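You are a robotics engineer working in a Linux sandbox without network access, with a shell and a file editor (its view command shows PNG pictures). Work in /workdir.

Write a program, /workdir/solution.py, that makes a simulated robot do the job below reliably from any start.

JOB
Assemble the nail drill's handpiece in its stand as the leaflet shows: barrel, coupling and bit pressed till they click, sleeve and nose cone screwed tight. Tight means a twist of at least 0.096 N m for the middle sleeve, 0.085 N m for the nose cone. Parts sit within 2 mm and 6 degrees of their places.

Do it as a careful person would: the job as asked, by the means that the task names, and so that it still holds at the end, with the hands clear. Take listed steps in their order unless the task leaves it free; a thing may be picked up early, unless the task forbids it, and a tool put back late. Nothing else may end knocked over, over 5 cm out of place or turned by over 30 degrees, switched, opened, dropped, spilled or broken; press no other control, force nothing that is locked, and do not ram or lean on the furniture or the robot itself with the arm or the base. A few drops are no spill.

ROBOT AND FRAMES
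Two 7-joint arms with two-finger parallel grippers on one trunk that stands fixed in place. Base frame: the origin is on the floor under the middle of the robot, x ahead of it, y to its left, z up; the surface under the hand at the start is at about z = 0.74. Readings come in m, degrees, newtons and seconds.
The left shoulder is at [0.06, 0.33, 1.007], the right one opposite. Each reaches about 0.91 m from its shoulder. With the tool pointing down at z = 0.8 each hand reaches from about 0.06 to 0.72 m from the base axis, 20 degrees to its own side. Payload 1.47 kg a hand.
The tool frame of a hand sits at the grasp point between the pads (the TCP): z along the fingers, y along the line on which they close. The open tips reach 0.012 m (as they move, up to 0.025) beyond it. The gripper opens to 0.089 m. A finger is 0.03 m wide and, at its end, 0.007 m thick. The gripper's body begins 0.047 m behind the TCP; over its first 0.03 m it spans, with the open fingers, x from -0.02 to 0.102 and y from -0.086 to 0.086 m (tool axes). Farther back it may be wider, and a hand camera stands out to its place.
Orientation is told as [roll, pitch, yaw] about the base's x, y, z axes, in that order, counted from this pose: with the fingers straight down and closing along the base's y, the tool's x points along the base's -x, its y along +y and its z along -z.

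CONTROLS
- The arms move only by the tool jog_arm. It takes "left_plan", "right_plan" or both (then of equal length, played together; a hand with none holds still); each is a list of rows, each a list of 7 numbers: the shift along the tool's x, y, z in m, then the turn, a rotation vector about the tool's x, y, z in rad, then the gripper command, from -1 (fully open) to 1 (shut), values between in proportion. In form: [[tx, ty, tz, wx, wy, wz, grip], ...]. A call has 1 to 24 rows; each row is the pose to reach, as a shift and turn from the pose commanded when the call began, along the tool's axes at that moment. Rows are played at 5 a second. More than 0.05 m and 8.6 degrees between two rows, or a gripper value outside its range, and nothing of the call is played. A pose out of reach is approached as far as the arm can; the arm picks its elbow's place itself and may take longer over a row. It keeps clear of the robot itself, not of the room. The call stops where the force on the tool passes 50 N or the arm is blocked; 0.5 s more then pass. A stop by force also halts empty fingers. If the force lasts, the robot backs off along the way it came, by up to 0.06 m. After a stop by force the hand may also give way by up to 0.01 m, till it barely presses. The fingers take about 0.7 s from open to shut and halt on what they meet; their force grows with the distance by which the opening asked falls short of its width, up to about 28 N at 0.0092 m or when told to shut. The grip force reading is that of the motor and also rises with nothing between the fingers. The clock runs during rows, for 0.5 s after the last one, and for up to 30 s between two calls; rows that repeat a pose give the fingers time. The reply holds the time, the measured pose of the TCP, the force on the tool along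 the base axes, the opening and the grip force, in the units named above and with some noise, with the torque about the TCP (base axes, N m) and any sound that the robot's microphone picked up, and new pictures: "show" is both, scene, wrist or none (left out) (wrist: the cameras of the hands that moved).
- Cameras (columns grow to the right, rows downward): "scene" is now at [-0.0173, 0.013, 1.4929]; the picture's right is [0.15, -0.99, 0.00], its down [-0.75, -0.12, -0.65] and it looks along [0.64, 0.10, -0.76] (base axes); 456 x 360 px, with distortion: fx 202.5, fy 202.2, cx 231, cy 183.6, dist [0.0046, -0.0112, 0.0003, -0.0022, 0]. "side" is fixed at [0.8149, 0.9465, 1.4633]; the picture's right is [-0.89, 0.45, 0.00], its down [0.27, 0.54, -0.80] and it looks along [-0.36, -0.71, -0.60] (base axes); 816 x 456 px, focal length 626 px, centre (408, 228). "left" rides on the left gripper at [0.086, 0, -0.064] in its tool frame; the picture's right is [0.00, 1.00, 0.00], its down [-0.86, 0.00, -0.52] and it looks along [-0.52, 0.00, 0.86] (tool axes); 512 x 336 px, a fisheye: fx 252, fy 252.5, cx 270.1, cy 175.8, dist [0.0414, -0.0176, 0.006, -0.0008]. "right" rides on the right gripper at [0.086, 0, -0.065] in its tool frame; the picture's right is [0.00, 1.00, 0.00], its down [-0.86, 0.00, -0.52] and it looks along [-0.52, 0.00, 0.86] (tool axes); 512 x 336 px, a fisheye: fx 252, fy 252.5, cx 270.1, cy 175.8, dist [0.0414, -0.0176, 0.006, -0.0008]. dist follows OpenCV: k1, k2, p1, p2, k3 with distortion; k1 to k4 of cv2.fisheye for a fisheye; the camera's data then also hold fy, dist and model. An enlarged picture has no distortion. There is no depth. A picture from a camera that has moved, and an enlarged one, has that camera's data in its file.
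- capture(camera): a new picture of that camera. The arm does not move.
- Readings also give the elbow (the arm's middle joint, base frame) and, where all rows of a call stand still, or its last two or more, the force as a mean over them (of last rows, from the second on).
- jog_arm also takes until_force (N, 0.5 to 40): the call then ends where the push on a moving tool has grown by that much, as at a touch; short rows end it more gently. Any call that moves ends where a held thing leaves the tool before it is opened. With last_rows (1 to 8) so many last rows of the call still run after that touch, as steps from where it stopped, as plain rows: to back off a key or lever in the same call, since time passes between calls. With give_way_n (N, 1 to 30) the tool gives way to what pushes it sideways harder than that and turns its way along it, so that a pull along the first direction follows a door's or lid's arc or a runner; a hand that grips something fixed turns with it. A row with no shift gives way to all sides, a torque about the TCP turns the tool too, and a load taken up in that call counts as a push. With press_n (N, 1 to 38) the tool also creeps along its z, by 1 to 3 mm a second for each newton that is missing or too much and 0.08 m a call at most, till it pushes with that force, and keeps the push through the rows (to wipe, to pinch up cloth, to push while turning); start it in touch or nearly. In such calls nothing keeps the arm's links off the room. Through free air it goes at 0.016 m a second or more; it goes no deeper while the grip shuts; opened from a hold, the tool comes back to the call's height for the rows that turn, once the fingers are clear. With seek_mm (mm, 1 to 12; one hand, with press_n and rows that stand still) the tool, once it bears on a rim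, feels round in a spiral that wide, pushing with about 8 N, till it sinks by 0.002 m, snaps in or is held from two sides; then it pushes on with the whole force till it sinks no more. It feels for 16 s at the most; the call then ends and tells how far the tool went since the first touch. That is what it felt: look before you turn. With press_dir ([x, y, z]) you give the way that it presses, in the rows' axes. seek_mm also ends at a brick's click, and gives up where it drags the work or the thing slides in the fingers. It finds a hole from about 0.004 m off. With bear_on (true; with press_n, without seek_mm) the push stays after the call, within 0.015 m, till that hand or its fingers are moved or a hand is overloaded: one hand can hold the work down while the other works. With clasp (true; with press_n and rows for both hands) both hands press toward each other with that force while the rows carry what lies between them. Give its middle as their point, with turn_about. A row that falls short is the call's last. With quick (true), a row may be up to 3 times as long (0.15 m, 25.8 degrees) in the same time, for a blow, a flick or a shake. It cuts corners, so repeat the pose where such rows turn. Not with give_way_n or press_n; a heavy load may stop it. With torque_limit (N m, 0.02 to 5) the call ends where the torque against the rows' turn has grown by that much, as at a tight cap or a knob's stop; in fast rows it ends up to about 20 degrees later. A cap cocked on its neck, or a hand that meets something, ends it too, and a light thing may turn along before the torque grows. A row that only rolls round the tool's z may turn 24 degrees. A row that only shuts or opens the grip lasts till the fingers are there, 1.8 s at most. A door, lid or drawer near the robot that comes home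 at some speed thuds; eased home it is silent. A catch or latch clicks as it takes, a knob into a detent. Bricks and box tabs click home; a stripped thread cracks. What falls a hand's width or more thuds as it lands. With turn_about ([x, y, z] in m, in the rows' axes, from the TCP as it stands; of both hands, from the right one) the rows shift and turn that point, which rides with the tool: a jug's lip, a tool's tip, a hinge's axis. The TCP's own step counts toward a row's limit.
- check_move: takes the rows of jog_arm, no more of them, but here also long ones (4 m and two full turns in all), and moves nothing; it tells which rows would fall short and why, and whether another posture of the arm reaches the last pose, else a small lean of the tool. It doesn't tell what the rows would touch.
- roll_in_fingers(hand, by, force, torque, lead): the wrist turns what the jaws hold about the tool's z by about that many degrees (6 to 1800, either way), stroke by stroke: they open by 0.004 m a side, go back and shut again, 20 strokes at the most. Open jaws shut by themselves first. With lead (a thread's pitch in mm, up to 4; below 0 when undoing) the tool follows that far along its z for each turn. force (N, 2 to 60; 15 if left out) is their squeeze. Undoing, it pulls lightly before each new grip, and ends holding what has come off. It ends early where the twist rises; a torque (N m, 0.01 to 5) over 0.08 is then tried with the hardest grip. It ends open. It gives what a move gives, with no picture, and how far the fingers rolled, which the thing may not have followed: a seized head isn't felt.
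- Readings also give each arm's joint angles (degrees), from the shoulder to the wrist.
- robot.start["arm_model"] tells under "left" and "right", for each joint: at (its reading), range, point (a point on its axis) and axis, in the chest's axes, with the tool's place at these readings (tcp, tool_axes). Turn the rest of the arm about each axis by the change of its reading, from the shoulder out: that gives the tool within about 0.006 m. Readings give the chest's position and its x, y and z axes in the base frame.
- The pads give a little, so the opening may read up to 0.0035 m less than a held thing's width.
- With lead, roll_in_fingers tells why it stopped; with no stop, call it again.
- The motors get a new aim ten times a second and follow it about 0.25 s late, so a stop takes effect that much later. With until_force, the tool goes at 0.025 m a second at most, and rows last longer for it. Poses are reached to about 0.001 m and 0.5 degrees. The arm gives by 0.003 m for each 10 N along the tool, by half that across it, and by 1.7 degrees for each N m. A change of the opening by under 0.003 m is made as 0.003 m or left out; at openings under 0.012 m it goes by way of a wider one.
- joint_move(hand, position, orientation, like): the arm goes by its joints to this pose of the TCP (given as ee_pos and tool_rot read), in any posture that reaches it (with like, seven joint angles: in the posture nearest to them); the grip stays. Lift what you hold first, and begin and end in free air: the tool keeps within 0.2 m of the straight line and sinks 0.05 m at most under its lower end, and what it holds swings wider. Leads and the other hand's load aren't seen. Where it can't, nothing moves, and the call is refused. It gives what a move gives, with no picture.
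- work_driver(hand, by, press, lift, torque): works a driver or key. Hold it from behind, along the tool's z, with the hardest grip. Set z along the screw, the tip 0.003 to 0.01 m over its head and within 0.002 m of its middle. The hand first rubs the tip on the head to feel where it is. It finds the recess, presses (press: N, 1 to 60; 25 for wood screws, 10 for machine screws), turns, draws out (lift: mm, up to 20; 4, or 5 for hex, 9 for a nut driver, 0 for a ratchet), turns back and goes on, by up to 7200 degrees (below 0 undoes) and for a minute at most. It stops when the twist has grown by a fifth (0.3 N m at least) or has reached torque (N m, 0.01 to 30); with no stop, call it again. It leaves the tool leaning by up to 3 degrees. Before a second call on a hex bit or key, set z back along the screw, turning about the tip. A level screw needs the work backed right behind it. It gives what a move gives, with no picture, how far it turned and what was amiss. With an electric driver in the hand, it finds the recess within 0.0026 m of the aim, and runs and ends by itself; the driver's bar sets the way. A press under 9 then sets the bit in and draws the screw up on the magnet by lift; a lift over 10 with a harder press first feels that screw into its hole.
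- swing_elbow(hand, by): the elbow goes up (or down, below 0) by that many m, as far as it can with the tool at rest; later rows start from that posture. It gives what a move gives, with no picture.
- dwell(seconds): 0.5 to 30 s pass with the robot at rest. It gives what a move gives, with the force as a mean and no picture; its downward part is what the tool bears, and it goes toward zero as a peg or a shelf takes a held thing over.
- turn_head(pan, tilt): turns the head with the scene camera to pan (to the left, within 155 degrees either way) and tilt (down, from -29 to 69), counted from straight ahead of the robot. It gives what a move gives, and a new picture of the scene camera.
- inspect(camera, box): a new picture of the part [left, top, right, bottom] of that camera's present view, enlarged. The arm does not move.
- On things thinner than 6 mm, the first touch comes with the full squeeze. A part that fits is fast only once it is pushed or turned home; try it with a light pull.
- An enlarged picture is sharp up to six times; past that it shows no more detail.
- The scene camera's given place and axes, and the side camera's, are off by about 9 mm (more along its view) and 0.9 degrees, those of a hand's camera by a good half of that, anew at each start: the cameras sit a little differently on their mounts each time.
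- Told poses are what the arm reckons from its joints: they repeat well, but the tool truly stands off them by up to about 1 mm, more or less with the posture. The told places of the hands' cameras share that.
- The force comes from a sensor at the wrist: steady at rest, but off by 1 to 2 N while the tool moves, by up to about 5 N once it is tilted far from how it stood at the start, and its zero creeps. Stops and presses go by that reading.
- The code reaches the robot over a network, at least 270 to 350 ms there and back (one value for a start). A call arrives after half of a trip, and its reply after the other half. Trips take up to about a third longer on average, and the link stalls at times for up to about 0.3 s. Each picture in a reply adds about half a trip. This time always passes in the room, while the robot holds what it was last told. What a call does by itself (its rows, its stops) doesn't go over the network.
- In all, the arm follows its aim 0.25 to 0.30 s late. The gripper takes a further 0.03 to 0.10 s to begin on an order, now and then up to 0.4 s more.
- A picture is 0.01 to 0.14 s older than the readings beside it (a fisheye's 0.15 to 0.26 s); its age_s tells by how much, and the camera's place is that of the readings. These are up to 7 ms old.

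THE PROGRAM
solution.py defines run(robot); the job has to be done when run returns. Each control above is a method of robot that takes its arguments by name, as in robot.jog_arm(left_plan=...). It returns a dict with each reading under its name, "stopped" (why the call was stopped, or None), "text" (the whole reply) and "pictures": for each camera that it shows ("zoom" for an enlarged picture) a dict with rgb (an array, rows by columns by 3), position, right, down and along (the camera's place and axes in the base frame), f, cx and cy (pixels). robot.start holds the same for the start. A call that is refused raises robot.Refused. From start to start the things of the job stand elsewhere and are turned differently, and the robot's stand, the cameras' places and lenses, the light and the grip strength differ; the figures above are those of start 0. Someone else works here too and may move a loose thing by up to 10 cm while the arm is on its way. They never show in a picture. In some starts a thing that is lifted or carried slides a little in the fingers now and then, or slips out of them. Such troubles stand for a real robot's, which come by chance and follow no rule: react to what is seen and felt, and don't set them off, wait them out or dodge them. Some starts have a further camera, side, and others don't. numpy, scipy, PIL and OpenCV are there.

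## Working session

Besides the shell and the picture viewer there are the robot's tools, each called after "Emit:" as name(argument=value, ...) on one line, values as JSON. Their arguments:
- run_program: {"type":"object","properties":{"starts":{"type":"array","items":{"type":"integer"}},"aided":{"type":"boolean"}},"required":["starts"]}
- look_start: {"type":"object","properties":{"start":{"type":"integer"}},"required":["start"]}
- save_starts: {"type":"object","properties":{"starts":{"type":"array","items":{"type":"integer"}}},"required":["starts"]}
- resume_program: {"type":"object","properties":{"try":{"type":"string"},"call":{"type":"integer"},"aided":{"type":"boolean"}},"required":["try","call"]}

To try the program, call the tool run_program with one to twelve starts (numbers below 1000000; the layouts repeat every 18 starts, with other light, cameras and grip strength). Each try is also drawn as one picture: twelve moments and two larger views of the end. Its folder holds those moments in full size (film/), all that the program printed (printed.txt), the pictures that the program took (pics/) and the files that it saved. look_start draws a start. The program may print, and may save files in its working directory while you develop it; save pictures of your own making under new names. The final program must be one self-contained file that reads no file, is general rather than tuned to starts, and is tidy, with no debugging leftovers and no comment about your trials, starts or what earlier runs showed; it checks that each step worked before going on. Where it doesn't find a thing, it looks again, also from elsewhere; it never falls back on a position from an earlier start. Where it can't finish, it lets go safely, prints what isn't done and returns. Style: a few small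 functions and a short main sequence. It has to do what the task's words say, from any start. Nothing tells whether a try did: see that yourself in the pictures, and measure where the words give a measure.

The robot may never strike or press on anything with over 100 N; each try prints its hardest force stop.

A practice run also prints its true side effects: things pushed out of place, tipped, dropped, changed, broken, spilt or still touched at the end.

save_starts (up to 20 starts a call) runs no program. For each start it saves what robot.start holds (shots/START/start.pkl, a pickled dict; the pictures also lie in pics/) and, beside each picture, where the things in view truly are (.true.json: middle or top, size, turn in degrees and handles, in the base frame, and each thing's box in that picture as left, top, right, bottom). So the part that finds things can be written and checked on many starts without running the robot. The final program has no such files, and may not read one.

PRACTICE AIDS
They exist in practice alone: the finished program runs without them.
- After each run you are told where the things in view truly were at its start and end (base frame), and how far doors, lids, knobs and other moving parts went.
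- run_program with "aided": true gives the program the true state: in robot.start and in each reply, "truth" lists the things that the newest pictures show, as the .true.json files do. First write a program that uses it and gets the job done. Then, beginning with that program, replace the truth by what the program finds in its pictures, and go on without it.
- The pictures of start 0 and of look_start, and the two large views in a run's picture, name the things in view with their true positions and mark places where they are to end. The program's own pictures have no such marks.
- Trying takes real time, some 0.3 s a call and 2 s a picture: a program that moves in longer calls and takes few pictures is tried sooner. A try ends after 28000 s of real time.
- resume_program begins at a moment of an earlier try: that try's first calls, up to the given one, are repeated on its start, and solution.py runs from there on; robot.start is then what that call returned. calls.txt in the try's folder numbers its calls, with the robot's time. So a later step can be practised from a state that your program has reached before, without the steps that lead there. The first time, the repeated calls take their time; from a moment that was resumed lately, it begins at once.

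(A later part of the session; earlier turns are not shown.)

```bash
cd /workdir && cat dev/80_assembly.py
```

```text
# ---------------------------------------------------------------- work at the stack

def upright_at(arm, place):
    """The tool's pose that stands the held part upright on a place, with the least turn."""
    return along(place, UP, (arm.tool @ arm.held)[:3, 0]) @ inverse(arm.held)


def foot_height(arm, bench):
    return (arm.tool @ arm.held - bench.stand)[2, 3]


def watch(arm, bench, part):
    """Points a hand's camera at the top of the stack from its own side and low down, at a wide angle to where it was,
    and so that the other hand hides little of a part that it holds."""
    target, holder = bench.on_axis(bench.top()), arm.other
    offsets = grid(range(-10, 111, 10), (-2, 6, 16))
    directions = np.array([heading(180 - arm.side * azimuth, elevation) for azimuth, elevation in offsets])
    costs = 9 * (directions @ unit((arm.tool @ arm.CAMERA)[:3, 3] - target)) ** 2 + abs(offsets[:, 1] - 6) / 20
    if holder.held is not None:
        hand = hand_solids(holder.tool, holder.opening)
        shown = np.sqrt([1 + len(part.outline(holder.tool @ holder.held, target + 0.22 * way, hand)[0]) for way in directions])
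        costs += 6 * (1 - shown / shown.max())
    aim(arm, bench, target, directions, 0.22, costs + 0.5 * RANDOM.random(len(costs)))


def side_view(arm, bench, part, where):
    """A picture of a part on or over the stack. Its camera is shifted till the mouth of the part's host, which may lean
    a little, shows where it is reckoned to be."""
    host = part.host
    low, high = min(bench.fitted[host] + host.length - 0.03, part.entry), (where - bench.stand)[2, 3] + part.length + 0.01
    view = arm.picture(bench.on_axis((low + high) / 2), high - low)
    upright, (right, down, ahead) = pose(bench.on_axis(bench.fitted[host])), view.camera[:3, :3].T
    mouth = apply(upright, [0, 0, host.length])
    blinds = hand_solids(arm.other.tool, arm.other.opening) + bench.stack(without=host) + part.solids(where)
    spreads = [[[*shift * right, 0, 0, 0], [*MM * down, 0, 0, 0], [0, 0, 0, *ahead * (0.005 if host is STAND else 0.02)]]
               for shift in (2 * MM, 5 * MM)]
    seen, score = max((align(lambda at, eye: host.outline(at, eye, blinds), upright, mouth, [view], spread, rounds=18)
                       for spread in spreads), key=last)
    say('    register', host.name, score, (apply(seen, [0, 0, host.length]) - mouth) * 1e3, angle(seen[:3, 2], UP), 'from', round(azimuth_of(-ahead)), round(90 - angle(-ahead, UP)))
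    if score < 0.18:
        DEBUG([view], [(part, where), (host, upright)], blinds)
        raise Trouble(f"the {host.name} is not where it was")
    view.camera = pose(mouth - apply(seen, [0, 0, host.length])) @ view.camera
    return view


def observe(arm, bench, part):
    """Measures, in two pictures from the other hand, how the held part hangs over its host, and tells by how much that
    differs from what was reckoned. It may have slid between the pads."""
    where, views = arm.tool @ arm.held, []
    NOTE.update(where=where, part=part.name, arm=arm.name, stand=bench.stand)
    for _ in range(2):
        if views or not arm.other.sees(where[:3, 3]):
            watch(arm.other, bench, part)
        views.append(side_view(arm.other, bench, part, where))
    blinds, (x, y, z) = hand_solids(arm.tool, arm.opening) + bench.stack(), arm.tool[:3, :3].T
    spreads = [[[*slide * x, 0, 0, 0], [*1.5 * MM * y, 0, 0, 0], [*slide * z, 0, 0, 0], [0, 0, 0, *20 * slide * y],
                [0, 0, 0, *0.015 * unit(np.cross(y, where[:3, 2]))]] for slide in (1.2 * MM, 2 * MM, 4 * MM, 4 * MM)]
    results = [align(lambda at, eye: part.outline(at, eye, blinds), where, part.middle(where), views, spread, rounds=18) for spread in spreads]
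    seen, score = max(results, key=last)
    say('  held', (seen - where)[:3, 3] * 1e3, 'tilt', angle(seen[:3, 2], UP), 'score', [round(r[1], 2) for r in results], 'off', (seen - bench.stand)[:2, 3] * 1e3)
    DEBUG(views, [(part, seen), (part.host, pose(bench.on_axis(bench.fitted[part.host])))], blinds)
    if score < 0.18:
        return np.inf
    arm.held = inverse(arm.tool) @ seen
    return norm(apply(seen, [[0, 0, 0], [0, 0, 0.03]]) - apply(where, [[0, 0, 0], [0, 0, 0.03]]), axis=1).max()


def line_up(arm, bench, part):
    """Holds the part upright just over the stack: a little short of its axis, as the arm yields outward when it pushes.
    The joints move in steps, so it takes some tries to come close."""
    for _ in range(3):
        change = observe(arm, bench, part)
        arm.jog(upright_at(arm, bench.on_axis(bench.top() + 7 * MM)), pace=0.004)
        if change < 4 * MM:
            break
    else:
        raise Trouble(f"the {part.name} was not made out in the fingers")
    place = bench.on_axis(bench.top()) + 0.3 * MM * unit((arm.chain.points[0] - bench.on_axis(0)) * [1, 1, 0])
    for height in (3.5, 2, 3, 1.5, 2.5, 1.5):
        arm.jog(upright_at(arm, place + height * MM * UP), pace=0.002)
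        if norm((arm.tool @ arm.held)[:2, 3] - place[:2]) < 0.35 * MM and height < 3.5:
            break


def lower(arm, bench, part):
    """Lowers the held part till it bears, feels round if that is on a rim, and tells whether it has gone in."""
    def sink_to(height, force):
        arm.jog(arm.shifted((height - foot_height(arm, bench)) * UP), pace=0.0014, until_force=force)
        say('  lowered to', (arm.tool @ arm.held - bench.stand)[:3, 3] * 1e3, arm.reading('contact_force')); tell_truth(part)

    unloaded, clicks = arm.reading("contact_force")[2], arm.rig.clicks
    say('  poised', (arm.tool @ arm.held - bench.stand)[:3, 3] * 1e3, arm.reading('contact_force'))
    sink_to(part.seat - 2.5 * MM, 6)
    if foot_height(arm, bench) > part.entry:
        spiral = [arm.shifted(1.4 * MM * min(1, step / 4, (24 - step) / 8) * heading(45 * step)) for step in range(1, 25)]
        arm.jog(*spiral, press_n=max(1, 4 + unloaded), press_dir=(-UP @ arm.tool[:3, :3]).tolist())
        say('  wiggled to', (arm.tool @ arm.held - bench.stand)[:3, 3] * 1e3, arm.reading('contact_force')); tell_truth(part)
    if part.clicks and arm.rig.clicks == clicks and foot_height(arm, bench) < part.entry + 1.5 * MM:
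        sink_to(part.seat - 7 * MM, 12)
    for _ in range(3):
        push = arm.reading("contact_force")[2] - unloaded
        if push > 1.5:
            arm.jog(arm.shifted(0.45 * MM * push * UP))
    if abs(foot_height(arm, bench) - part.entry) < 3 * MM:
        observe(arm, bench, part)
        say('  checked', foot_height(arm, bench) * 1e3); tell_truth(part)
    return foot_height(arm, bench) < part.entry


def insert(arm, bench, part):
    """Brings the held part over the stack, puts it into its host and lets go; tells whether it clicked."""
    TAG[0] = 'insert ' + part.name
    drop, clicks = bench.top() + 0.014 - part.seat, arm.rig.clicks
    goals = docks_at(bench.on_axis(part.seat + drop)) @ inverse(arm.held)
    seated = pose(-drop * UP) @ goals
    cramped = hand_room(pose(part.slack * UP) @ seated, part.width, bench.solids(), bench.on_axis(0.1)) < -MM
    far = arm.chain.postures(seated, bench.solids())[1] == np.inf
    arm.reach(goals, bench.solids() + [bench.layer(drop)], sprawl(arm, goals) + 9 * cramped + 9 * far, room=MM)
    for _ in range(8):
        line_up(arm, bench, part)
        if lower(arm, bench, part):
            break
        arm.jog(arm.shifted((bench.top() + 8 * MM - foot_height(arm, bench)) * UP), pace=0.005)
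    else:
        raise Trouble(f"the {part.name} does not go in")
    bench.fitted[part] = max(part.seat, foot_height(arm, bench))
    let_go(arm, part)
    return arm.rig.clicks > clicks


def measure(arm, bench, part):
    """Finds from the side how far a part that was put on the stack stands over its seat."""
    TAG[0] = 'measure ' + part.name
    for attempt in range(3):
        if attempt or not arm.sees(bench.on_axis(bench.top())):
            watch(arm, bench, part)
        view = side_view(arm, bench, part, pose(bench.on_axis(bench.fitted[part])))
        blinds = hand_solids(arm.other.tool, arm.other.opening) + bench.stack(without=part)
        where, score = max((fit(part, pose(bench.on_axis(height)), [view], 0.0006, 1.5, 0.002, blinds, rounds=18)
                            for height in (part.seat, part.seat + 4 * MM, bench.fitted[part])), key=last)
        say('  measured', (where - bench.stand)[:3, 3] * 1e3, 'tilt', angle(where[:3, 2], UP), score); tell_truth(part, STAND)
        DEBUG([view], [(part, where), (part.host, pose(bench.on_axis(bench.fitted[part.host])))], blinds)
        if score * max(0.7, part.likeness(where, [view], blinds)) > 0.2:
            bench.fitted[part] = (where - bench.stand)[2, 3]
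            return bench.fitted[part] - part.seat
    bench.lose(part, bench.on_axis(0))
    raise Trouble(f"the {part.name} is not on the stack")


def over_stack(rig, bench, part, opening):
    """Brings the hand that reaches best straight over the topmost part. Gives its arm, and the tool's pose that has
    the fingertips level with that part's foot."""
    TAG[0] = 'over ' + part.name
    where, rise = pose(bench.on_axis(bench.fitted[part])), bench.top() - bench.fitted[part] + 0.03
    goals = spins(pose((rise + fingertip(opening)) * UP) @ where @ pose(axes=TOOL_DOWN), range(0, 360, 30))
    arm = min(rig.arms, key=lambda each: each.chain.postures(goals, bench.solids())[1].min())
    park(arm.other, bench)
    goal = goals[arm.reach(goals, bench.solids(), room=0.01)]
    arm.jog(opening=max(opening, 0.03))
    views, blinds = [], bench.stack(without=part)
    for spin in (-90 * np.sign(arm.joints[6] * arm.chain.forward(arm.joints[None])[2][0, 6] @ goal[:3, 2]), 0):
        arm.jog(goal @ turn(UP, spin))
        views.append(arm.picture(part.middle(where), part.length + 0.04))
        views[-1].ignored = views[-1].cover(hand_solids(arm.tool, arm.opening), MM)
    seen, score = fit(part, where, views, 0.0015, 0, 0.001, blinds, rounds=18)
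    say('  over', arm.name, (seen - where)[:3, 3] * 1e3, score, np.degrees(arm.joints[6])); DEBUG(views, [(part, seen)], blinds)
    if score < 0.2:
        raise Trouble(f"the {part.name} was not made out from above")
    arm.jog(opening=opening)
    return arm, pose((seen - where)[:3, 3] - rise * UP) @ goal


def press(rig, bench, part):
    """Pushes a part down with a fingertip, harder and harder and giving way to the sides, till it clicks;
    gives the arm and whether it did."""
    arm, goal = over_stack(rig, bench, part, 0.0)
    goal = goal @ pose([0, 3.5 * MM if part is BIT else 0, -part.length])
    clicks, unloaded = rig.clicks, arm.reading("contact_force")
    arm.jog(pose(4 * MM * UP) @ goal, pace=0.008)
    for _ in range(22):
        force = arm.reading("contact_force") - unloaded
        missing = (43 if part.clicks else 18) - force[2]
        say('    press', (arm.tool - goal)[:3, 3] * 1e3, force)
        if rig.clicks > clicks or missing < 0 or (goal - arm.tool)[2, 3] > bench.fitted[part] - part.seat + 4 * MM:
            break
        step = np.r_[np.clip(0.25 * force[:2], -1, 1) * (force[2] > 3), -np.clip(missing / 4, 1, 3.5)]
        if arm.jog(arm.shifted(MM * step), pace=0.002)["stopped"]:
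            break
    arm.jog(pose(0.03 * UP) @ goal, pace=0.01)
    return arm, rig.clicks > clicks


def screw(rig, bench, part, back_first):
    """Turns a part down its thread till the twist is well over what it needs; gives the arm and whether it got there."""
    arm, goal = over_stack(rig, bench, part, part.width + 9 * MM)
    goal = pose(max(part.grip[0] + 1.5 * MM, part.grip[1] - 0.016) * UP) @ goal
    arm.jog(pose(0.012 * UP) @ goal, goal, pace=0.004, until_force=6)
    if back_first:
        rig.call("roll_in_fingers", hand=arm.name, by=-360, force=40, lead=-PITCH)
    for _ in range(3):
        stopped = rig.call("roll_in_fingers", hand=arm.name, by=900, force=20, torque=1.35 * part.tight, lead=PITCH)["stopped"]
        say('    rolled', (arm.tool - goal)[:3, 3] * 1e3, arm.reading('contact_force'))
        if stopped:
            break
    arm.jog(opening=part.width + 8 * MM)
    arm.jog(arm.shifted((bench.top() - bench.fitted[part] + 0.02) * UP), pace=0.012)
    return arm, "torque" in (stopped or "")


def assemble(rig, bench, part):
    """Puts a part in its place and makes it fast, going over a step again where it did not work."""
    free, fast, efforts = not (part.clicks or part.tight), False, 0
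    for attempt in range(10):
        try:
            free_hands(rig, bench, part)
            if attempt % 3 == 2:
                calibrate(nearer(rig, bench.on_axis(0)), bench)
            if part in bench.fitted and efforts >= 3:
                loosen(nearer(rig, bench.on_axis(0)), bench, part)
            if part not in bench.fitted:
                arm = fetch(rig, bench, part)
                fast, efforts = insert(arm, bench, part), 0
                if abs(measure(arm.other, bench, part)) < TOLERANCE and (fast or free):
                    return True
            efforts += 1
            arm, done = screw(rig, bench, part, efforts > 1) if part.tight else press(rig, bench, part)
            fast = done or (fast and part.clicks)
            if abs(measure(arm, bench, part)) < TOLERANCE and (fast or free):
                return True
            raise Trouble(f"the {part.name} is not home")
        except Trouble as trouble:
            print(f"Trouble: {trouble}.")
            say('TROUBLE', trouble); tell_truth(part)
    free_hands(rig, bench, part)
    return False


def run(robot):
    rig, bench, undone = Rig(robot), Bench(), list(LEAFLET_ORDER)
    try:
        get_bearings(rig, bench)
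        search(rig, bench, undone)
        checkpoint('searched', rig, bench)
        while undone and assemble(rig, bench, undone[0]):
            bench.fitted[undone[0]] = undone[0].seat
            checkpoint('done ' + undone[0].name, rig, bench)
            undone.pop(0)
    except Trouble as trouble:
        print(f"Trouble: {trouble}.")
    for arm in rig.arms:
        with contextlib.suppress(Trouble):
            park(arm, bench)
    print("Not fitted: " + ", ".join(part.name for part in undone) if undone else "The handpiece is assembled.")
```

```bash
cd /workdir && cat dev/10_geom.py dev/20_arm.py
```

```text
import contextlib
import itertools
import operator
import re

import cv2
import numpy as np
from scipy.ndimage import binary_fill_holes
from scipy.optimize import least_squares
from scipy.spatial.distance import cdist
from scipy.spatial.transform import Rotation

MM = 0.001
UP = np.array([0.0, 0.0, 1.0])
TOOL_DOWN = np.diag([-1.0, 1.0, -1.0])
RANDOM = np.random.default_rng(0)
norm, first, last = np.linalg.norm, operator.itemgetter(0), operator.itemgetter(-1)


class Trouble(Exception):
    """A step did not work out."""


# ---------------------------------------------------------------- geometry

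def unit(v):
    return np.asarray(v, float) / norm(v, axis=-1, keepdims=True)


def heading(azimuth, elevation=0.0):
    a, e = np.radians(azimuth), np.radians(elevation)
    return np.array([np.cos(a) * np.cos(e), np.sin(a) * np.cos(e), np.sin(e)])


def azimuth_of(v):
    return np.degrees(np.arctan2(v[1], v[0]))


def angle(a, b):
    return np.degrees(np.arccos(np.clip(unit(a) @ unit(b), -1, 1)))


def pose(place=(0, 0, 0), axes=np.eye(3)):
    matrix = np.eye(4)
    matrix[:3, :3], matrix[:3, 3] = axes, place
    return matrix


def turn(axis, degrees):
    return pose(axes=Rotation.from_rotvec(np.radians(degrees) * unit(axis)).as_matrix())


def twist(six):
    """The pose for a shift and a rotation vector."""
    return pose(six[:3], Rotation.from_rotvec(six[3:6]).as_matrix())


def along(place, axis, toward=(0.8, 0.6, 0.01)):
    """The pose at a place whose z is the axis and whose x points as nearly as it can toward a direction."""
    y = unit(np.cross(axis, toward))
    return pose(place, np.column_stack([np.cross(y, unit(axis)), y, unit(axis)]))


def inverse(matrix):
    return np.linalg.inv(matrix)


def apply(matrix, points):
    """Points moved by one pose or by each of several."""
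    points = np.asarray(points, float)
    shift = matrix[..., :3, 3]
    return points @ np.swapaxes(matrix[..., :3, :3], -1, -2) + (shift[..., None, :] if points.ndim > 1 else shift)


def grid(*ranges):
    return np.array(list(itertools.product(*ranges)), float)


def rings(section, count):
    """Points all round the z axis for each (radius, height)."""
    turns = np.linspace(0, 2 * np.pi, count, endpoint=False)
    return np.array([(r * np.cos(a), r * np.sin(a), z) for r, z in section for a in turns])


def rim(half, margin=0.0, count=12):
    """Points all round a rectangle."""
    corners = np.array([(-1, -1, 0), (1, -1, 0), (1, 1, 0), (-1, 1, 0)]) * (half + margin)
    return np.concatenate([np.linspace(a, b, count, endpoint=False) for a, b in zip(corners, np.roll(corners, -1, 0))])

# ---------------------------------------------------------------- solids and clearance

class Solid:
    """A box (three half sizes) or a cylinder (radius, half length) that the hands keep off."""

    def __init__(self, where, *half):
        self.where, self.into, self.half = where, inverse(where), half

    def distance(self, points):
        x, y, z = np.moveaxis(apply(self.into, points), -1, 0)
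        spans = (np.hypot(x, y), abs(z)) if len(self.half) == 2 else (abs(x), abs(y), abs(z))
        return np.max([span - half for span, half in zip(spans, self.half)], 0)

    def corners(self, margin):
        half = np.add(self.half, margin)
        return apply(self.where, grid(*np.outer(half, [-1, 1])) if len(half) == 3 else rings([half, half * [1, -1]], 16))


def clearance(solids, points, radii):
    """For each set of balls, its least distance from the solids."""
    least = np.full(len(points), 1.0)
    for solid in solids:
        least = np.minimum(least, (solid.distance(points) - radii).min(1))
    return least


def fingertip(opening):
    """How far the tips reach beyond the TCP: the fingers swing on 55 mm links."""
    return np.sqrt(0.055 ** 2 - (opening / 2 - 0.0089) ** 2) - 0.030


def finger_balls(opening):
    """Balls (x, y, z, radius) in the tool frame that fill the two fingers."""
    rim = [(x, 3.5) for x in (-11.3, -5.5, 0, 5.5, 11.3)] + [(x, z) for x in (-11.5, 0, 11.5) for z in (9, 15, 22, 30)]
    balls = [(x, 3.5, back, 3.5) for x, back in rim] + [(x, 9, back, 4) for x in (-4, 4) for back in (13, 20, 28)]
    balls += [(0, 13, 44, 13), (0, 29, 56, 12), (0, 38, 68, 12)]
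    return np.array([(x * MM, side * (opening / 2 + y * MM), fingertip(opening) - back * MM, r * MM)
                     for x, y, back, r in balls for side in (-1, 1)])


HAND_BALLS = MM * np.array(
    [(0, y, -72, 28) for y in (-28, 0, 28)] + [(0, y, -108, 37) for y in (-17, 17)]
    + [(0, 0, z, 46) for z in (-150, -195, -240)] + [(88, 0, -70, 27), (55, 0, -92, 17)])


def hand_solids(tool, opening):
    """What a hand hides from a camera, and the room that it takes."""
    tip = fingertip(opening)
    solids = [Solid(tool @ pose([0, 0, -0.16]), 0.035, 0.048, 0.113), Solid(tool @ pose([0.088, 0, -0.088]), 0.018, 0.018, 0.018)]
    for side in (-1, 1):
        for out, back, half in ((3.5, 19, (15, 3.5, 19)), (9.5, 27, (8, 3.5, 19)), (20, 57, (13, 20, 18))):
            solids.append(Solid(tool @ pose([0, side * (opening / 2 + out * MM), tip - back * MM]), *np.multiply(half, MM)))
    return solids


# ---------------------------------------------------------------- arms

class Chain:
    """The kinematics of one arm, for many postures at once."""

    EASY = np.radians([0, 20, 0, 95, 0, 60, 0])
    STRAIN = np.array([0.3, 0.3, 0.6, 0.6, 0.3, 0.2, 0.12])

    def __init__(self, model, chest):
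        self.zero, self.limits = np.radians(model["at"]), np.radians(model["range"])
        self.points, self.axes = apply(chest, model["point"]), unit(model["axis"]) @ chest[:3, :3].T
        self.tool = chest @ pose(model["tcp"], Rotation.from_matrix(np.transpose(model["tool_axes"])).as_matrix())

    def forward(self, joints):
        """The tool's poses, and a point on each joint's axis with its direction."""
        link, points, axes = np.tile(np.eye(4), (len(joints), 1, 1)), [], []
        for point, axis, turned in zip(self.points, self.axes, (joints - self.zero).T):
            points.append(apply(link, point))
            axes.append(link[:, :3, :3] @ axis)
            step = np.tile(np.eye(4), (len(joints), 1, 1))
            step[:, :3, :3] = Rotation.from_rotvec(turned[:, None] * axis).as_matrix()
            step[:, :3, 3] = point - step[:, :3, :3] @ point
            link = link @ step
        return link @ self.tool, np.stack(points, 1), np.stack(axes, 1)

    def solve(self, goals, joints, steps=25):
        """Postures near the given ones that reach the goals, and whether they do."""
        low, high = self.limits[:, 0] + 0.17, self.limits[:, 1] - 0.17
        for step in range(steps):
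            tool, points, axes = self.forward(joints)
            spin = Rotation.from_matrix(goals[:, :3, :3] @ tool[:, :3, :3].transpose(0, 2, 1)).as_rotvec()
            error = np.hstack([goals[:, :3, 3] - tool[:, :3, 3], 0.3 * spin])
            rates = np.concatenate([np.cross(axes, tool[:, None, :3, 3] - points), 0.3 * axes], 2)
            if step == 0:
                joints = joints + np.outer((spin * axes[:, 6]).sum(1), np.eye(7)[6])
                continue
            change = (rates @ np.linalg.solve(rates.transpose(0, 2, 1) @ rates + 3e-4 * np.eye(6), error[..., None]))[..., 0]
            joints = joints + change / np.maximum(1, 2.5 * abs(change).max(1, keepdims=True))
            joints[:, 6] = (joints[:, 6] + np.pi) % (2 * np.pi) - np.pi
            joints[:, :6] = np.clip(joints[:, :6], low[:6], high[:6])
        return joints, (norm(error, axis=1) < 0.5 * MM) & (abs(joints[:, 6]) < high[6])

    def balls(self, joints):
        """Middles and radii of balls that fill the wrist and the forearm."""
        tool, points, axes = self.forward(joints)
        wrist, elbow = points[:, 5], points[:, 3]
        forearm = axes[:, 4] * ((elbow - wrist) * axes[:, 4]).sum(1, keepdims=True)
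        middles = [wrist + share * forearm for share in (0, 0.2, 0.4, 0.6, 0.8)] + [(wrist + points[:, 6]) / 2, elbow]
        return np.stack(middles, 1), np.array([0.068, 0.068, 0.06, 0.055, 0.055, 0.055, 0.075])

    def postures(self, goals, solids):
        """The easiest posture for each goal and its strain, which is infinite where there is none."""
        reach = goals[:, :3, 3] - 0.25 * goals[:, :3, 2] - self.points[0]
        seeds = np.radians([[0, 20, 0, 95, 0, 60, 0], [-25, 25, 25, 95, 90, 50, 0], [25, 25, -25, 95, -90, 50, 0],
                            [25, 25, -25, 95, 90, 50, 0], [-25, 25, 25, 95, -90, 50, 0]])
        joints = np.tile(seeds, (len(goals), 1))
        joints[:, 0] += np.repeat(np.arctan2(reach[:, 1], reach[:, 0]) * self.axes[0, 2], len(seeds))
        joints, reached = self.solve(np.repeat(goals, len(seeds), 0), joints)
        middles, radii = self.balls(joints)
        droop = np.maximum(0, 1.05 - middles[:, -1, 2])
        strain = (joints - self.EASY) ** 2 @ self.STRAIN + 8 * np.maximum(0, 0.75 - joints[:, 3]) + 30 * droop
        strain[~reached | (clearance(solids, middles, radii) < 0.02) | (droop > 0.1)] = np.inf
        best = np.arange(len(goals)) * len(seeds) + strain.reshape(len(goals), -1).argmin(1)
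        return joints[best], strain[best]


class Rig:
    """The robot with its latest readings."""

    def __init__(self, robot):
        self.robot, self.readings, self.clicks = robot, dict(robot.start), 0
        self.left, self.right = Arm(self, "left", 1), Arm(self, "right", -1)
        self.left.other, self.right.other = self.right, self.left
        self.arms = [self.left, self.right]

    def call(self, control, **arguments):
        try:
            reply = getattr(self.robot, control)(**arguments)
        except self.robot.Refused as refusal:
            raise Trouble(f"{control} was refused: {refusal}") from refusal
        self.readings.update(reply)
        self.clicks += bool(re.search("heard.*(snap|click)", reply["text"]))
        if any(arm.held is not None and arm.opening < 1.2 * MM for arm in self.arms):
            raise Trouble("a part slipped out of the fingers")
        return reply


class Arm:
    OPEN = 0.0888
    CAMERA = pose([0.086, 0, -0.0645], np.transpose([[0, 1, 0], [-0.8565, 0, -0.5161], [-0.5161, 0, 0.8565]]))

    def __init__(self, rig, name, side):
        start = rig.readings
        self.rig, self.name, self.side, self.other = rig, name, side, None
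        self.chain = Chain(start["arm_model"][name], pose(start["chest position"], np.transpose(start["chest axes"])))
        self.lens = start["pictures"][name]
        self.mount_error, self.white = np.eye(4), np.ones(3)
        self.asked = self.OPEN
        self.held, self.load, self.source = None, np.zeros((0, 4)), None

    def reading(self, key):
        return np.array(self.rig.readings[f"{self.name}_{key}"], float)

    @property
    def tool(self):
        axes = Rotation.from_euler("xyz", self.reading("tool_rot"), degrees=True).as_matrix() @ TOOL_DOWN
        return pose(self.reading("ee_pos"), axes)

    @property
    def joints(self):
        return np.radians(self.reading("joint angles"))

    @property
    def opening(self):
        return float(self.reading("width"))

    def solids(self):
        middles, radii = self.chain.balls(self.joints[None])
        return hand_solids(self.tool, self.opening) + [Solid(pose(m), r, r) for m, r in zip(middles[0], radii)]

    def room(self, tools, solids):
        """How far the hand, with what it holds, stays from the solids at each of the tool poses."""
        balls = np.vstack([finger_balls(self.opening), HAND_BALLS, self.load])
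        return clearance(solids, apply(tools, balls[:, :3]), balls[:, 3])

    def jog(self, *goals, opening=None, pace=0.035, hold=0, **options):
        """Moves the tool in straight lines through the goals; hold repeats the last one."""
        self.asked = self.asked if opening is None else opening
        grip = float(np.clip(1 - 2 * self.asked / self.OPEN, -1, 1))
        path = [self.tool]
        for goal in goals or path[:1]:
            way = inverse(path[-1]) @ goal
            whole = np.r_[way[:3, 3], Rotation.from_matrix(way[:3, :3]).as_rotvec()]
            count = int(max(1, np.ceil(norm(whole[:3]) / pace), np.ceil(norm(whole[3:]) / 0.12)))
            path += [path[-1] @ twist(whole * step / count) for step in range(1, count + 1)]
        path += path[-1:] * hold
        for done in range(1, len(path), 24):
            ways = inverse(self.tool) @ np.array(path[done:done + 24])
            rows = np.column_stack([ways[:, :3, 3], Rotation.from_matrix(ways[:, :3, :3]).as_rotvec(), [grip] * len(ways)])
            reply = self.rig.call("jog_arm", **{f"{self.name}_plan": rows.tolist()}, **options)
            if reply["stopped"]:
                break
        return reply

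    def shifted(self, shift):
        return pose(shift) @ self.tool

    def swing(self, joints):
        """Goes to a posture along the straight line between the joint angles."""
        start = self.joints
        count = int(np.ceil((abs(joints - start) * [1, 1, 1, 1, 0.7, 0.7, 0.2]).max() / 0.9))
        for posture in np.linspace(start, joints, count + 1)[1:]:
            tool = self.chain.forward(posture[None])[0][0]
            orientation = Rotation.from_matrix(tool[:3, :3] @ TOOL_DOWN).as_euler("xyz", degrees=True)
            self.rig.call("joint_move", hand=self.name, position=tool[:3, 3].tolist(),
                          orientation=orientation.tolist(), like=np.degrees(posture).tolist())

    def travel(self, goal, joints, solids):
        """Goes to a pose in free air, lifting and drawing back as far as the way needs."""
        solids = solids + self.other.solids()
        ends = np.array([self.tool, goal])
        for up, back in ((0, 0), (0.04, 0), (0.09, 0.02), (0.15, 0.06), (0.22, 0.1), (0.26, 0.2)):
            raised = ends.copy()
            raised[:, 2, 3] = np.maximum(ends[:, 2, 3], ends[:, 2, 3].min() + up)
            raised[:, 0, 3] -= np.clip(ends[:, 0, 3] - 0.4, 0, back)
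            postures, reached = self.chain.solve(raised, np.array([self.joints, joints]))
            path = np.linspace(*postures, 30)
            rises = np.concatenate([np.linspace(end, top, 8) for end, top in zip(ends, raised)])
            if (reached.all() and self.room(self.chain.forward(path)[0], solids).min() > 0.02
                    and clearance(solids, *self.chain.balls(path)).min() > 0.015
                    and self.room(rises, solids).min() > min(0.008, self.room(ends, solids).min() - MM)):
                break
        else:
            raise Trouble(f"the {self.name} hand finds no clear way")
        if norm(raised[0] - ends[0]) > MM:
            self.jog(raised[0])
        self.swing(postures[1])
        if norm(raised[1] - ends[1]) > MM:
            self.jog(goal)

    def reach(self, goals, solids, costs=0.0, room=0.025):
        """Goes to the easiest of several poses and tells which one it was."""
        goals, everything = np.array(goals), solids + self.other.solids()
        joints, strain = self.chain.postures(goals, everything)
        strain = strain + costs + 0.1 * abs(joints - self.joints).max(1)
        strain[self.room(goals, everything) < room] = np.inf
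        for best in np.argsort(strain)[:min(6, np.isfinite(strain).sum())]:
            try:
                self.travel(goals[best], joints[best], solids)
                return best
            except Trouble:
                continue
        raise Trouble(f"the {self.name} hand cannot get there")

    def looks(self, target, direction, distance, rolls=range(0, 360, 45)):
        """Tool poses from which the camera, standing off in a direction, sees the target clear of the fingers."""
        camera = along(target + distance * direction, -direction, -UP) @ turn(UP, -90)
        return [camera @ turn(UP, roll) @ turn([1, 0, 0], -8) @ inverse(self.CAMERA) for roll in rolls]

    def sees(self, target):
        """Whether the camera looks at a point from nearby and from the side."""
        camera = self.tool @ self.CAMERA
        sight = target - camera[:3, 3]
        return norm(sight) < 0.26 and angle(sight, camera[:3, 2]) < 25 and abs(unit(sight)[2]) < 0.45

    def picture(self, target, size):
        """An enlarged picture, some size across, of a point."""
        x, y, z = apply(inverse(self.tool @ self.mount_error @ self.CAMERA), target)
        off = np.arctan2(np.hypot(x, y), z)
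        off *= 1 + np.polyval([*self.lens["dist"][::-1], 0], off ** 2)
        middle = [self.lens["cx"], self.lens["cy"]] + self.lens["f"] * off * unit([x, y])
        half = np.clip(self.lens["f"] * np.arctan(size / 2 / norm([x, y, z])), 43, 165)
        middle = np.clip(middle, half, np.subtract(self.lens["rgb"].shape[1::-1], half))
        box = np.r_[middle - half, middle + half].round().astype(int).tolist()
        shot = self.rig.call("inspect", camera=self.name, box=box)["pictures"]["zoom"]
        return View(shot, self.tool @ self.mount_error @ inverse(self.tool), self.white)
```

```bash
cd /workdir && cat dev/30_vision.py dev/40_parts.py
```

```text
# ---------------------------------------------------------------- pictures

class View:
    """An undistorted picture, the pose of the camera that took it, and the colour in which that sees white.
    Edges in the ignored pixels are no evidence of anything."""

    def __init__(self, shot, correction=np.eye(4), white=1.0):
        axes = Rotation.from_matrix(np.column_stack([shot["right"], shot["down"], shot["along"]])).as_matrix()
        self.camera = correction @ pose(shot["position"], axes)
        self.rgb, self.white = np.asarray(shot["rgb"], np.float32), white
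        self.focal, self.centre = shot["f"], np.array([shot["cx"], shot["cy"]]) - 0.5
        self.ignored, self.blurred = np.zeros(self.rgb.shape[:2], bool), {}

    @property
    def eye(self):
        return self.camera[:3, 3]

    def pixels(self, points):
        local = apply(inverse(self.camera), points)
        return self.centre + self.focal * local[..., :2] / np.maximum(local[..., 2:], 1e-6)

    def ground(self, height):
        """For each pixel, where its ray meets a level plane."""
        rows, columns = np.indices(self.rgb.shape[:2])
        rays = np.dstack([columns - self.centre[0], rows - self.centre[1], np.full(rows.shape, self.focal)])
        rays = rays @ self.camera[:3, :3].T
        return self.eye + rays * (height - self.eye[2]) / np.minimum(rays[..., 2:], -1e-3)

    def colours(self, points):
        return sample(self.rgb, self.pixels(points)[None])[0]

    def cover(self, solids, margin):
        """The pixels that solids take up, with a margin round them."""
        mask = np.zeros(self.rgb.shape[:2], np.uint8)
        for solid in solids:
            corners = solid.corners(margin)
            corners = corners[(corners - self.eye) @ self.camera[:3, 2] > 0.02]
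            if len(corners):
                cv2.fillConvexPoly(mask, cv2.convexHull(self.pixels(corners).round().astype(np.int32)), 1)
        return mask > 0

    def edges(self, level):
        """The vectors of the crisp edges, not those of shadows, cut to lengths of about 1 and blurred by 2 ** level pixels."""
        if not self.blurred:
            vectors = edge_vectors(self.rgb)
            power = norm(vectors, axis=2) + 1e-6
            crisp = 1.45 * np.maximum(0, power - cv2.GaussianBlur(power, (0, 0), 3)) / (power + 0.3 + 3 * np.median(power))
            self.blurred[0] = vectors * (crisp * ~self.ignored / power)[..., None]
        if level not in self.blurred:
            self.blurred[level] = cv2.GaussianBlur(self.blurred[0], (0, 0), 0.6 * 2 ** level) * 2 ** (level - 1)
        return self.blurred[level]


def edge_vectors(rgb):
    """Each pixel's edge as a vector at twice its normal's angle, so that dark to light counts like light to dark."""
    image = cv2.GaussianBlur(np.sqrt(rgb + 6), (0, 0), 0.9)
    dx, dy = cv2.Sobel(image, -1, 1, 0), cv2.Sobel(image, -1, 0, 1)
    return np.dstack([(dx * dx - dy * dy).sum(2), (2 * dx * dy).sum(2)])


def sample(image, pixels):
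    """The image's values at a table of pixels; zero outside."""
    return cv2.remap(image, np.clip(pixels, -9, 9000).astype(np.float32), None, cv2.INTER_LINEAR)


class Shape:
    """A body of revolution about z: its section as a closed row of (radius, height) in mm."""

    def __init__(self, *section):
        self.section = np.array(section, float) * MM
        self.radius, self.length = self.section.max(0)
        self.inside = np.zeros((int(self.length * 1e4) + 3, int(self.radius * 1e4) + 3), np.uint8)
        cv2.fillPoly(self.inside, [np.round(self.section * 1e4 + [0, 1]).astype(np.int32)], 255)
        self.inside = cv2.erode(self.inside, np.ones((3, 3)))

    def middle(self, where):
        return apply(where, [0, 0, self.length / 2])

    def visible(self, points, where, eye, blinds):
        """Which of its own points neither the body nor the blinds hide from an eye."""
        sight = points[:, None] + unit(apply(inverse(where), eye) - points)[:, None] * np.geomspace(0.3 * MM, 0.1, 30)[:, None]
        hidden = sample(self.inside, np.dstack([norm(sight[..., :2], axis=2) * 1e4, sight[..., 2] * 1e4 + 1])).any(1)
        return ~hidden & (clearance(blinds, apply(where, sight[:, 10:]), 0) > 0)

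    def outline(self, where, eye, blinds=(), count=300):
        """Points on the rims and flanks that an eye sees, and the directions of these lines."""
        local = apply(inverse(where), eye)
        facing, starts, ends = np.arctan2(local[1], local[0]), self.section, np.roll(self.section, -1, 0)
        spacing = (np.pi * starts[:, 0].sum() + 2 * self.length) / count
        marks = []
        for (r0, z0), (r1, z1) in zip(starts, ends):
            marks += [(r0, z0, a, 0, 0, 1) for a in np.linspace(0, 2 * np.pi, int(2 * np.pi * r0 / spacing), endpoint=False)]
            limb = (r0 + (r1 - r0) * (local[2] - z0) / (z1 - z0)) / np.hypot(*local[:2]) if z1 > z0 else 2
            if abs(limb) < 1:
                marks += [(r0 + t * (r1 - r0), z0 + t * (z1 - z0), facing + side * np.arccos(limb), r1 - r0, z1 - z0, 0)
                          for t in np.arange(0.25 * spacing, z1 - z0, 0.5 * spacing) / (z1 - z0) for side in (-1, 1)]
        r, z, a, outward, upward, around = np.array(marks).T
        points = np.column_stack([r * np.cos(a), r * np.sin(a), z])
        lines = np.column_stack([outward * np.cos(a) - around * np.sin(a), outward * np.sin(a) + around * np.cos(a), upward])
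        seen = self.visible(points, where, eye, blinds)
        return apply(where, points[seen]), unit(lines[seen]) @ where[:3, :3].T


class Match:
    """How well lines in space lie on the edges of a view, for many small motions of them. Points that crowd count less."""

    def __init__(self, view, points, lines, middle):
        within = ((view.pixels(points) > 0) & (view.pixels(points) < view.ignored.shape[::-1])).all(1)
        points, lines = points[within], lines[within]
        self.view, self.at = view, view.pixels(points)
        weights = 1 / np.maximum(0, 1 - cdist(self.at, self.at) / 6).sum(1)
        self.count = weights @ (1 - 0.5 * view.ignored[tuple(self.at.T[::-1].astype(int))])
        dx, dy = unit(view.pixels(points + 1e-4 * lines) - self.at + 1e-9).T
        self.normals = (weights * [dy * dy - dx * dx, -2 * dx * dy]).T.astype(np.float32)
        motions = [np.broadcast_to(e, points.shape) for e in np.eye(3)] + [np.cross(e, points - middle) for e in np.eye(3)]
        self.rates = np.array([(view.pixels(points + 1e-5 * m) - self.at).ravel() / 1e-5 for m in motions])

    def sums(self, motions, vagueness=np.zeros((1, 6))):
        """The summed fit for each motion, on edges blurred to suit motions as large as the vague ones."""
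        if not self.count:
            return np.zeros(len(motions))
        level = int(np.clip(np.log2(1e-3 + 0.35 * np.sqrt(np.mean((vagueness @ self.rates) ** 2))) + 0.5, 0, 4))
        pixels = self.at + (motions @ self.rates).reshape(len(motions), -1, 2)
        return sample(self.view.edges(level), pixels).reshape(len(motions), -1) @ self.normals.ravel()


def align(outline, where, middle, views, spread, apparent=np.inf, rounds=12, tries=400):
    """Moves a pose, by about the rows of spread (shift and turn about the middle) but in the pictures by no more than
    about the apparent distance, till its outline lies on their edges. Gives it with the share of the outline found."""
    spread = np.array(spread, float)
    found, scatter = np.zeros(len(spread)), None
    for _ in range(3):
        base, moved = found, pose(middle) @ twist(found @ spread) @ pose(-middle) @ where
        matches = [Match(view, *outline(moved, view.eye), middle + found @ spread[:, :3]) for view in views]
        count = max(20, sum(match.count for match in matches))
        if scatter is None:
            effects = np.hstack([spread @ m.rates * norm(middle - m.view.eye) / m.view.focal / apparent for m in matches])
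            scatter = inverse(np.eye(len(spread)) + effects @ effects.T / count)
        for _ in range(rounds // 3):
            guesses = RANDOM.multivariate_normal(found, scatter, tries)
            scores = sum(match.sums((guesses - base) @ spread, (guesses[:30] - found) @ spread) for match in matches) / count
            elite = guesses[np.argsort(0.002 * (guesses ** 2).sum(1) - scores)[:tries // 16]]
            scatter = 0.8 * np.cov(elite.T) + 0.2 * np.outer(*[elite.mean(0) - found] * 2) + 0.06 * scatter
            found = elite.mean(0)
    score = sum(match.sums((found - base)[None] @ spread)[0] for match in matches) / count
    return pose(middle) @ twist(found @ spread) @ pose(-middle) @ where, float(score)


def fit(shape, where, views, shift, tilt=0.0, rise=None, blinds=(), **effort):
    """Aligns a shape that may be off by a shift (a rise, if that differs) and a tilt in degrees."""
    spread = [[shift, 0, 0, 0, 0, 0], [0, shift, 0, 0, 0, 0], [0, 0, shift if rise is None else rise, 0, 0, 0]]
    spread += [[0, 0, 0, *np.radians(tilt) * axis] for axis in where[:3, :2].T if tilt]
    return align(lambda at, eye: shape.outline(at, eye, blinds), where, shape.middle(where), views, spread, **effort)


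def fit_lines(loops, where, views, shift, yaw):
    """Aligns closed rows of points that may be off by a level shift and by a turn in degrees about the upright."""
    points = np.concatenate([(loop + np.roll(loop, -1, 0)) / 2 for loop in loops])
    lines = np.concatenate([unit(loop - np.roll(loop, -1, 0)) for loop in loops])
    spread = np.diag([shift, shift, 0, 0, 0, np.radians(yaw)])[[0, 1, 5]]
    return align(lambda at, _: (apply(at, points), lines @ at[:3, :3].T), where, where[:3, 3], views, spread, rounds=18)

# ---------------------------------------------------------------- the kit

class Part(Shape):
    """A part of the handpiece, in mm: grip is the stretch that the pads may take, and mark a colour with the stretch
    of the section that shows it. Its foot is in its host once it is lower than entry, and home at seat, both counted
    from the stand's foot; the fingers may leave it the slack above that. Tight is the twist that its thread needs."""

    def __init__(self, name, section, grip=(0, 0), mark=None, host=None, entry=0, seat=0, slack=0, clicks=False, tight=0):
        super().__init__(*section)
        self.name, self.mark, self.host, self.clicks, self.tight = name, mark, host, clicks, tight
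        self.grip, self.entry, self.seat, self.slack = np.multiply(grip, MM), entry * MM, seat * MM, slack * MM
        self.bands = []
        for (r0, z0), (r1, z1) in zip(self.section, self.section[1:]):
            if z1 > z0 and self.bands and abs(max(r0, r1) - self.bands[-1][0]) < 0.9 * MM:
                self.bands[-1] = (max(r0, r1, self.bands[-1][0]), self.bands[-1][1], z1)
            elif z1 > z0:
                self.bands.append((max(r0, r1), z0, z1))
        self.width = 2 * max((r for r, z0, z1 in self.bands if z0 < self.grip[1] and z1 > self.grip[0]), default=0)

    def solids(self, where):
        return [Solid(where @ pose([0, 0, (z0 + z1) / 2]), r, (z1 - z0) / 2) for r, z0, z1 in self.bands]

    def likeness(self, where, views, blinds):
        """From 0.4 to 1: whether the views show the part's colour where it belongs."""
        colour, *ends = self.mark
        points, hits = rings(MM * np.linspace(*ends, 5), 24), []
        for view in views:
            seen = self.visible(points, where, view.eye, blinds)
            rgb = view.colours(apply(where, points))[seen] + 5
            hits += list(COLOURS[colour](*(rgb / view.white).T / np.median(view.rgb[::8, ::8, 1])))
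        return 0.4 + 0.6 * min(1.0, (sum(hits) + 2) / (0.5 * len(hits) + 3))


COLOURS = {"red": lambda r, g, b: (r > 1.3 * g) & (b > 0.8 * g), "blue": lambda r, g, b: b > 1.6 * r,
           "yellow": lambda r, g, b: (g > 1.85 * b) & (r > 0.9 * g) & ((r < 1.27 * g) | (g > 3.2 * b)),
           "brass": lambda r, g, b: (g > 1.6 * b) & (r > 1.13 * g), "black": lambda r, g, b: r + g + b < 1.3,
           "bare": lambda r, g, b: (r < 1.3 * g) & (b < 1.5 * r) & (r + g + b > 1.0)}

STAND = Part("stand", [(0, 0), (55, 0), (55, 12), (52, 15), (26, 15), (21, 18.2), (21, 39), (21, 42), (20, 43), (14.9, 43),
                       (13.4, 41.5), (13.4, 39), (13.4, 15), (0, 15)])
BARREL = Part("barrel", [(0, 0), (11.5, 0), (13, 1.5), (13, 8), (13, 32), (13, 34), (13, 36), (13, 38), (13, 40), (13, 42),
                         (13, 44), (13, 46), (13, 52), (11.6, 52), (11.6, 59), (11, 60), (10.4, 60), (9.8, 59.3), (9.8, 12), (0, 12)],
              grip=(2, 52), mark=("red", (13, 10), (13, 50)), host=STAND, entry=37, seat=15, slack=3, clicks=True)
MOTOR = Part("motor", [(0, 0), (9, 0), (9.5, 0.6), (9.5, 6.4), (9.5, 17.7), (9.5, 43.8), (9.5, 59.1), (8.6, 60), (1.5, 60),
                       (1.5, 68.2), (0.8, 69), (0, 69)],
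             grip=(1, 59), mark=("blue", (9.5, 19), (9.5, 42)), host=BARREL, entry=55, seat=27, slack=2)
COUPLING = Part("coupling", [(3, 0), (5.5, 0), (6, 0.5), (6, 17.5), (5.5, 18), (4.4, 18), (3.4, 17), (3.4, 9), (2, 9), (2, 1.1)],
                grip=(0.5, 17.5), mark=("yellow", (6, 2), (6, 16)), host=MOTOR, entry=93, seat=87, slack=2, clicks=True)
SLEEVE = Part("middle sleeve", [(12.2, 0), (13.5, 0), (13.5, 38), (12.5, 40), (9.8, 40), (9.8, 58.4), (9.8, 65.1), (9, 66),
                                (7.4, 66), (7.4, 63), (5, 63), (5, 40), (11.8, 30)],
              grip=(1, 38), mark=("red", (13.5, 2), (13.5, 36)), host=BARREL, entry=73.2, seat=67, slack=4, tight=0.096)
BEARING = Part("bearing", [(3.8, 0), (6.5, 0), (7, 0.4), (7, 7.4), (6.5, 8), (6, 8), (4.4, 8), (3.8, 8), (3.3, 7.4), (3.3, 0.4)],
               grip=(0.4, 7.4), mark=("red", (4.8, 8), (5.6, 8)), host=SLEEVE, entry=131.7, seat=130, slack=1)
SPINDLE = Part("spindle", [(0, 0), (2.2, 0), (3, 0.8), (3, 38), (5.5, 38), (5.5, 54.8), (4.5, 56), (2.5, 56), (1.5, 55),
                           (1.5, 42), (0, 42)],
               grip=(38, 55), mark=("brass", (5.5, 40), (5.5, 54)), host=SLEEVE, entry=104, seat=100)
RING = Part("lock ring", [(10.8, 0), (12, 0), (12.5, 0.6), (12.5, 17.4), (12, 18), (10.8, 18), (10.2, 17.4), (10.2, 0.6)],
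            grip=(0.6, 17.4), mark=("black", (12.5, 2), (12.5, 16)), host=SLEEVE, entry=118, seat=107, slack=2)
CONE = Part("nose cone", [(10.8, 0), (11.9, 0), (12.5, 0.6), (12.5, 14), (7.7, 28.5), (7.2, 29), (5.9, 29), (5.9, 20),
                          (10.1, 8.5), (10.1, 0.6)],
            grip=(0.6, 14), mark=("bare", (12.2, 15), (8, 27.5)), host=SLEEVE, entry=131.2, seat=125, slack=4, tight=0.085)
BIT = Part("bit", [(0, 0), (0.7, 0), (1.2, 0.6), (1.2, 21), (1.65, 21), (1.65, 23.7), (2.2, 24.2), (3.2, 25.2), (3.2, 38.4),
                   (2.4, 40), (0, 40)],
           grip=(25, 38.5), mark=("brass", (3.2, 26), (3.2, 38)), host=CONE, entry=151, seat=142, clicks=True)
LEAFLET_ORDER = [BARREL, MOTOR, COUPLING, SLEEVE, BEARING, SPINDLE, RING, CONE, BIT]
PITCH = 1.0  # of both threads, in mm
TOLERANCE = 1.6 * MM  # by which a part that is home may seem off its seat

# The lesson board's half sizes, and its holders as x, y from its middle, radius and height in mm.
BOARD = np.array([0.1, 0.28, 0.0045])
BOARD_TINT = np.array([0.93, 1.0, 1.12])
HOLDERS = {MOTOR: (50, 235, 14.2, 12), COUPLING: (50, 165, 1.4, 7), SLEEVE: (50, 100, 18.2, 7), BARREL: (-35, 165, 17.5, 8),
           BEARING: (50, -100, 4.7, 7), SPINDLE: (50, -165, 7.7, 22), RING: (50, -235, 8.5, 5.5), CONE: (-35, -130, 8.5, 5.5),
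           BIT: (-35, -200, 5.7, 13)}
STAND_FOOT = 3 * MM
BOARD_LINES = [rim(BOARD, 0, 50), rim(BOARD, -5 * MM, 50)] + [
    MM * (rings([(radius, height)], int(3 * radius)) + [x, y, 0]) for x, y, radius, height in HOLDERS.values()]
# The leaflet's half sizes, and how it leans back from the middle of its lower edge.
LEAFLET = np.array([0.15, 0.21, 0])
LEAFLET_LEAN = turn([0, 1, 0], -62) @ pose([LEAFLET[0], 0, 0])
LEAFLET_LINES = [apply(LEAFLET_LEAN, rim(LEAFLET, 0, 100))]


class Bench:
    """What has been seen on the table. The board's pose is that of its top, the leaflet's that of its lower edge.
    Loose parts have a pose, fitted ones a height over the stand's foot, and lost ones the place where they last were."""

    def __init__(self):
        self.table, self.stand, self.board, self.leaflet = 0.74, None, None, None
        self.clutter, self.loose, self.fitted, self.lost = [], {}, {STAND: 0.0}, {}

    def layer(self, height):
        return Solid(pose([0.8, 0, self.table + height - 0.1]), 0.6, 1.0, 0.1)

    def surfaces(self):
        return [self.layer(0), Solid(self.board @ pose([0, 0, -BOARD[2]]), *BOARD)]

    def holder(self, part):
        return apply(self.board, MM * np.r_[HOLDERS[part][:2], 0])

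    def holders(self):
        return [Solid(pose(self.holder(part) + height * MM / 2 * UP), radius * MM, height * MM / 2)
                for part, (_, _, radius, height) in HOLDERS.items()]

    def on_axis(self, height):
        return self.stand[:3, 3] + height * UP

    def stack(self, without=None):
        return [solid for part, height in self.fitted.items() if part is not without
                for solid in part.solids(pose(self.on_axis(height)))]

    def things(self, without=None):
        loose = [solid for part, where in self.loose.items() if part is not without for solid in part.solids(where)]
        leaflet = Solid(self.leaflet @ LEAFLET_LEAN @ pose([0, 0, -0.03]), *LEAFLET[:2], 0.03)
        return [leaflet] + self.holders() + self.clutter + self.stack(without) + loose

    def solids(self, without=None):
        return [self.layer(0.15)] if self.board is None else self.surfaces() + self.things(without)

    def floor(self, place):
        """The point of the table or the board that is under a place."""
        over_board = (abs(apply(inverse(self.board), place)[:2]) < BOARD[:2]).all()
        return np.r_[place[:2], self.board[2, 3] if over_board else self.table]

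    def top(self):
        return max(height + part.length for part, height in self.fitted.items())

    def lose(self, part, place):
        self.loose.pop(part, None)
        self.fitted.pop(part, None)
        self.lost[part] = self.floor(place) + 0.015 * UP
```

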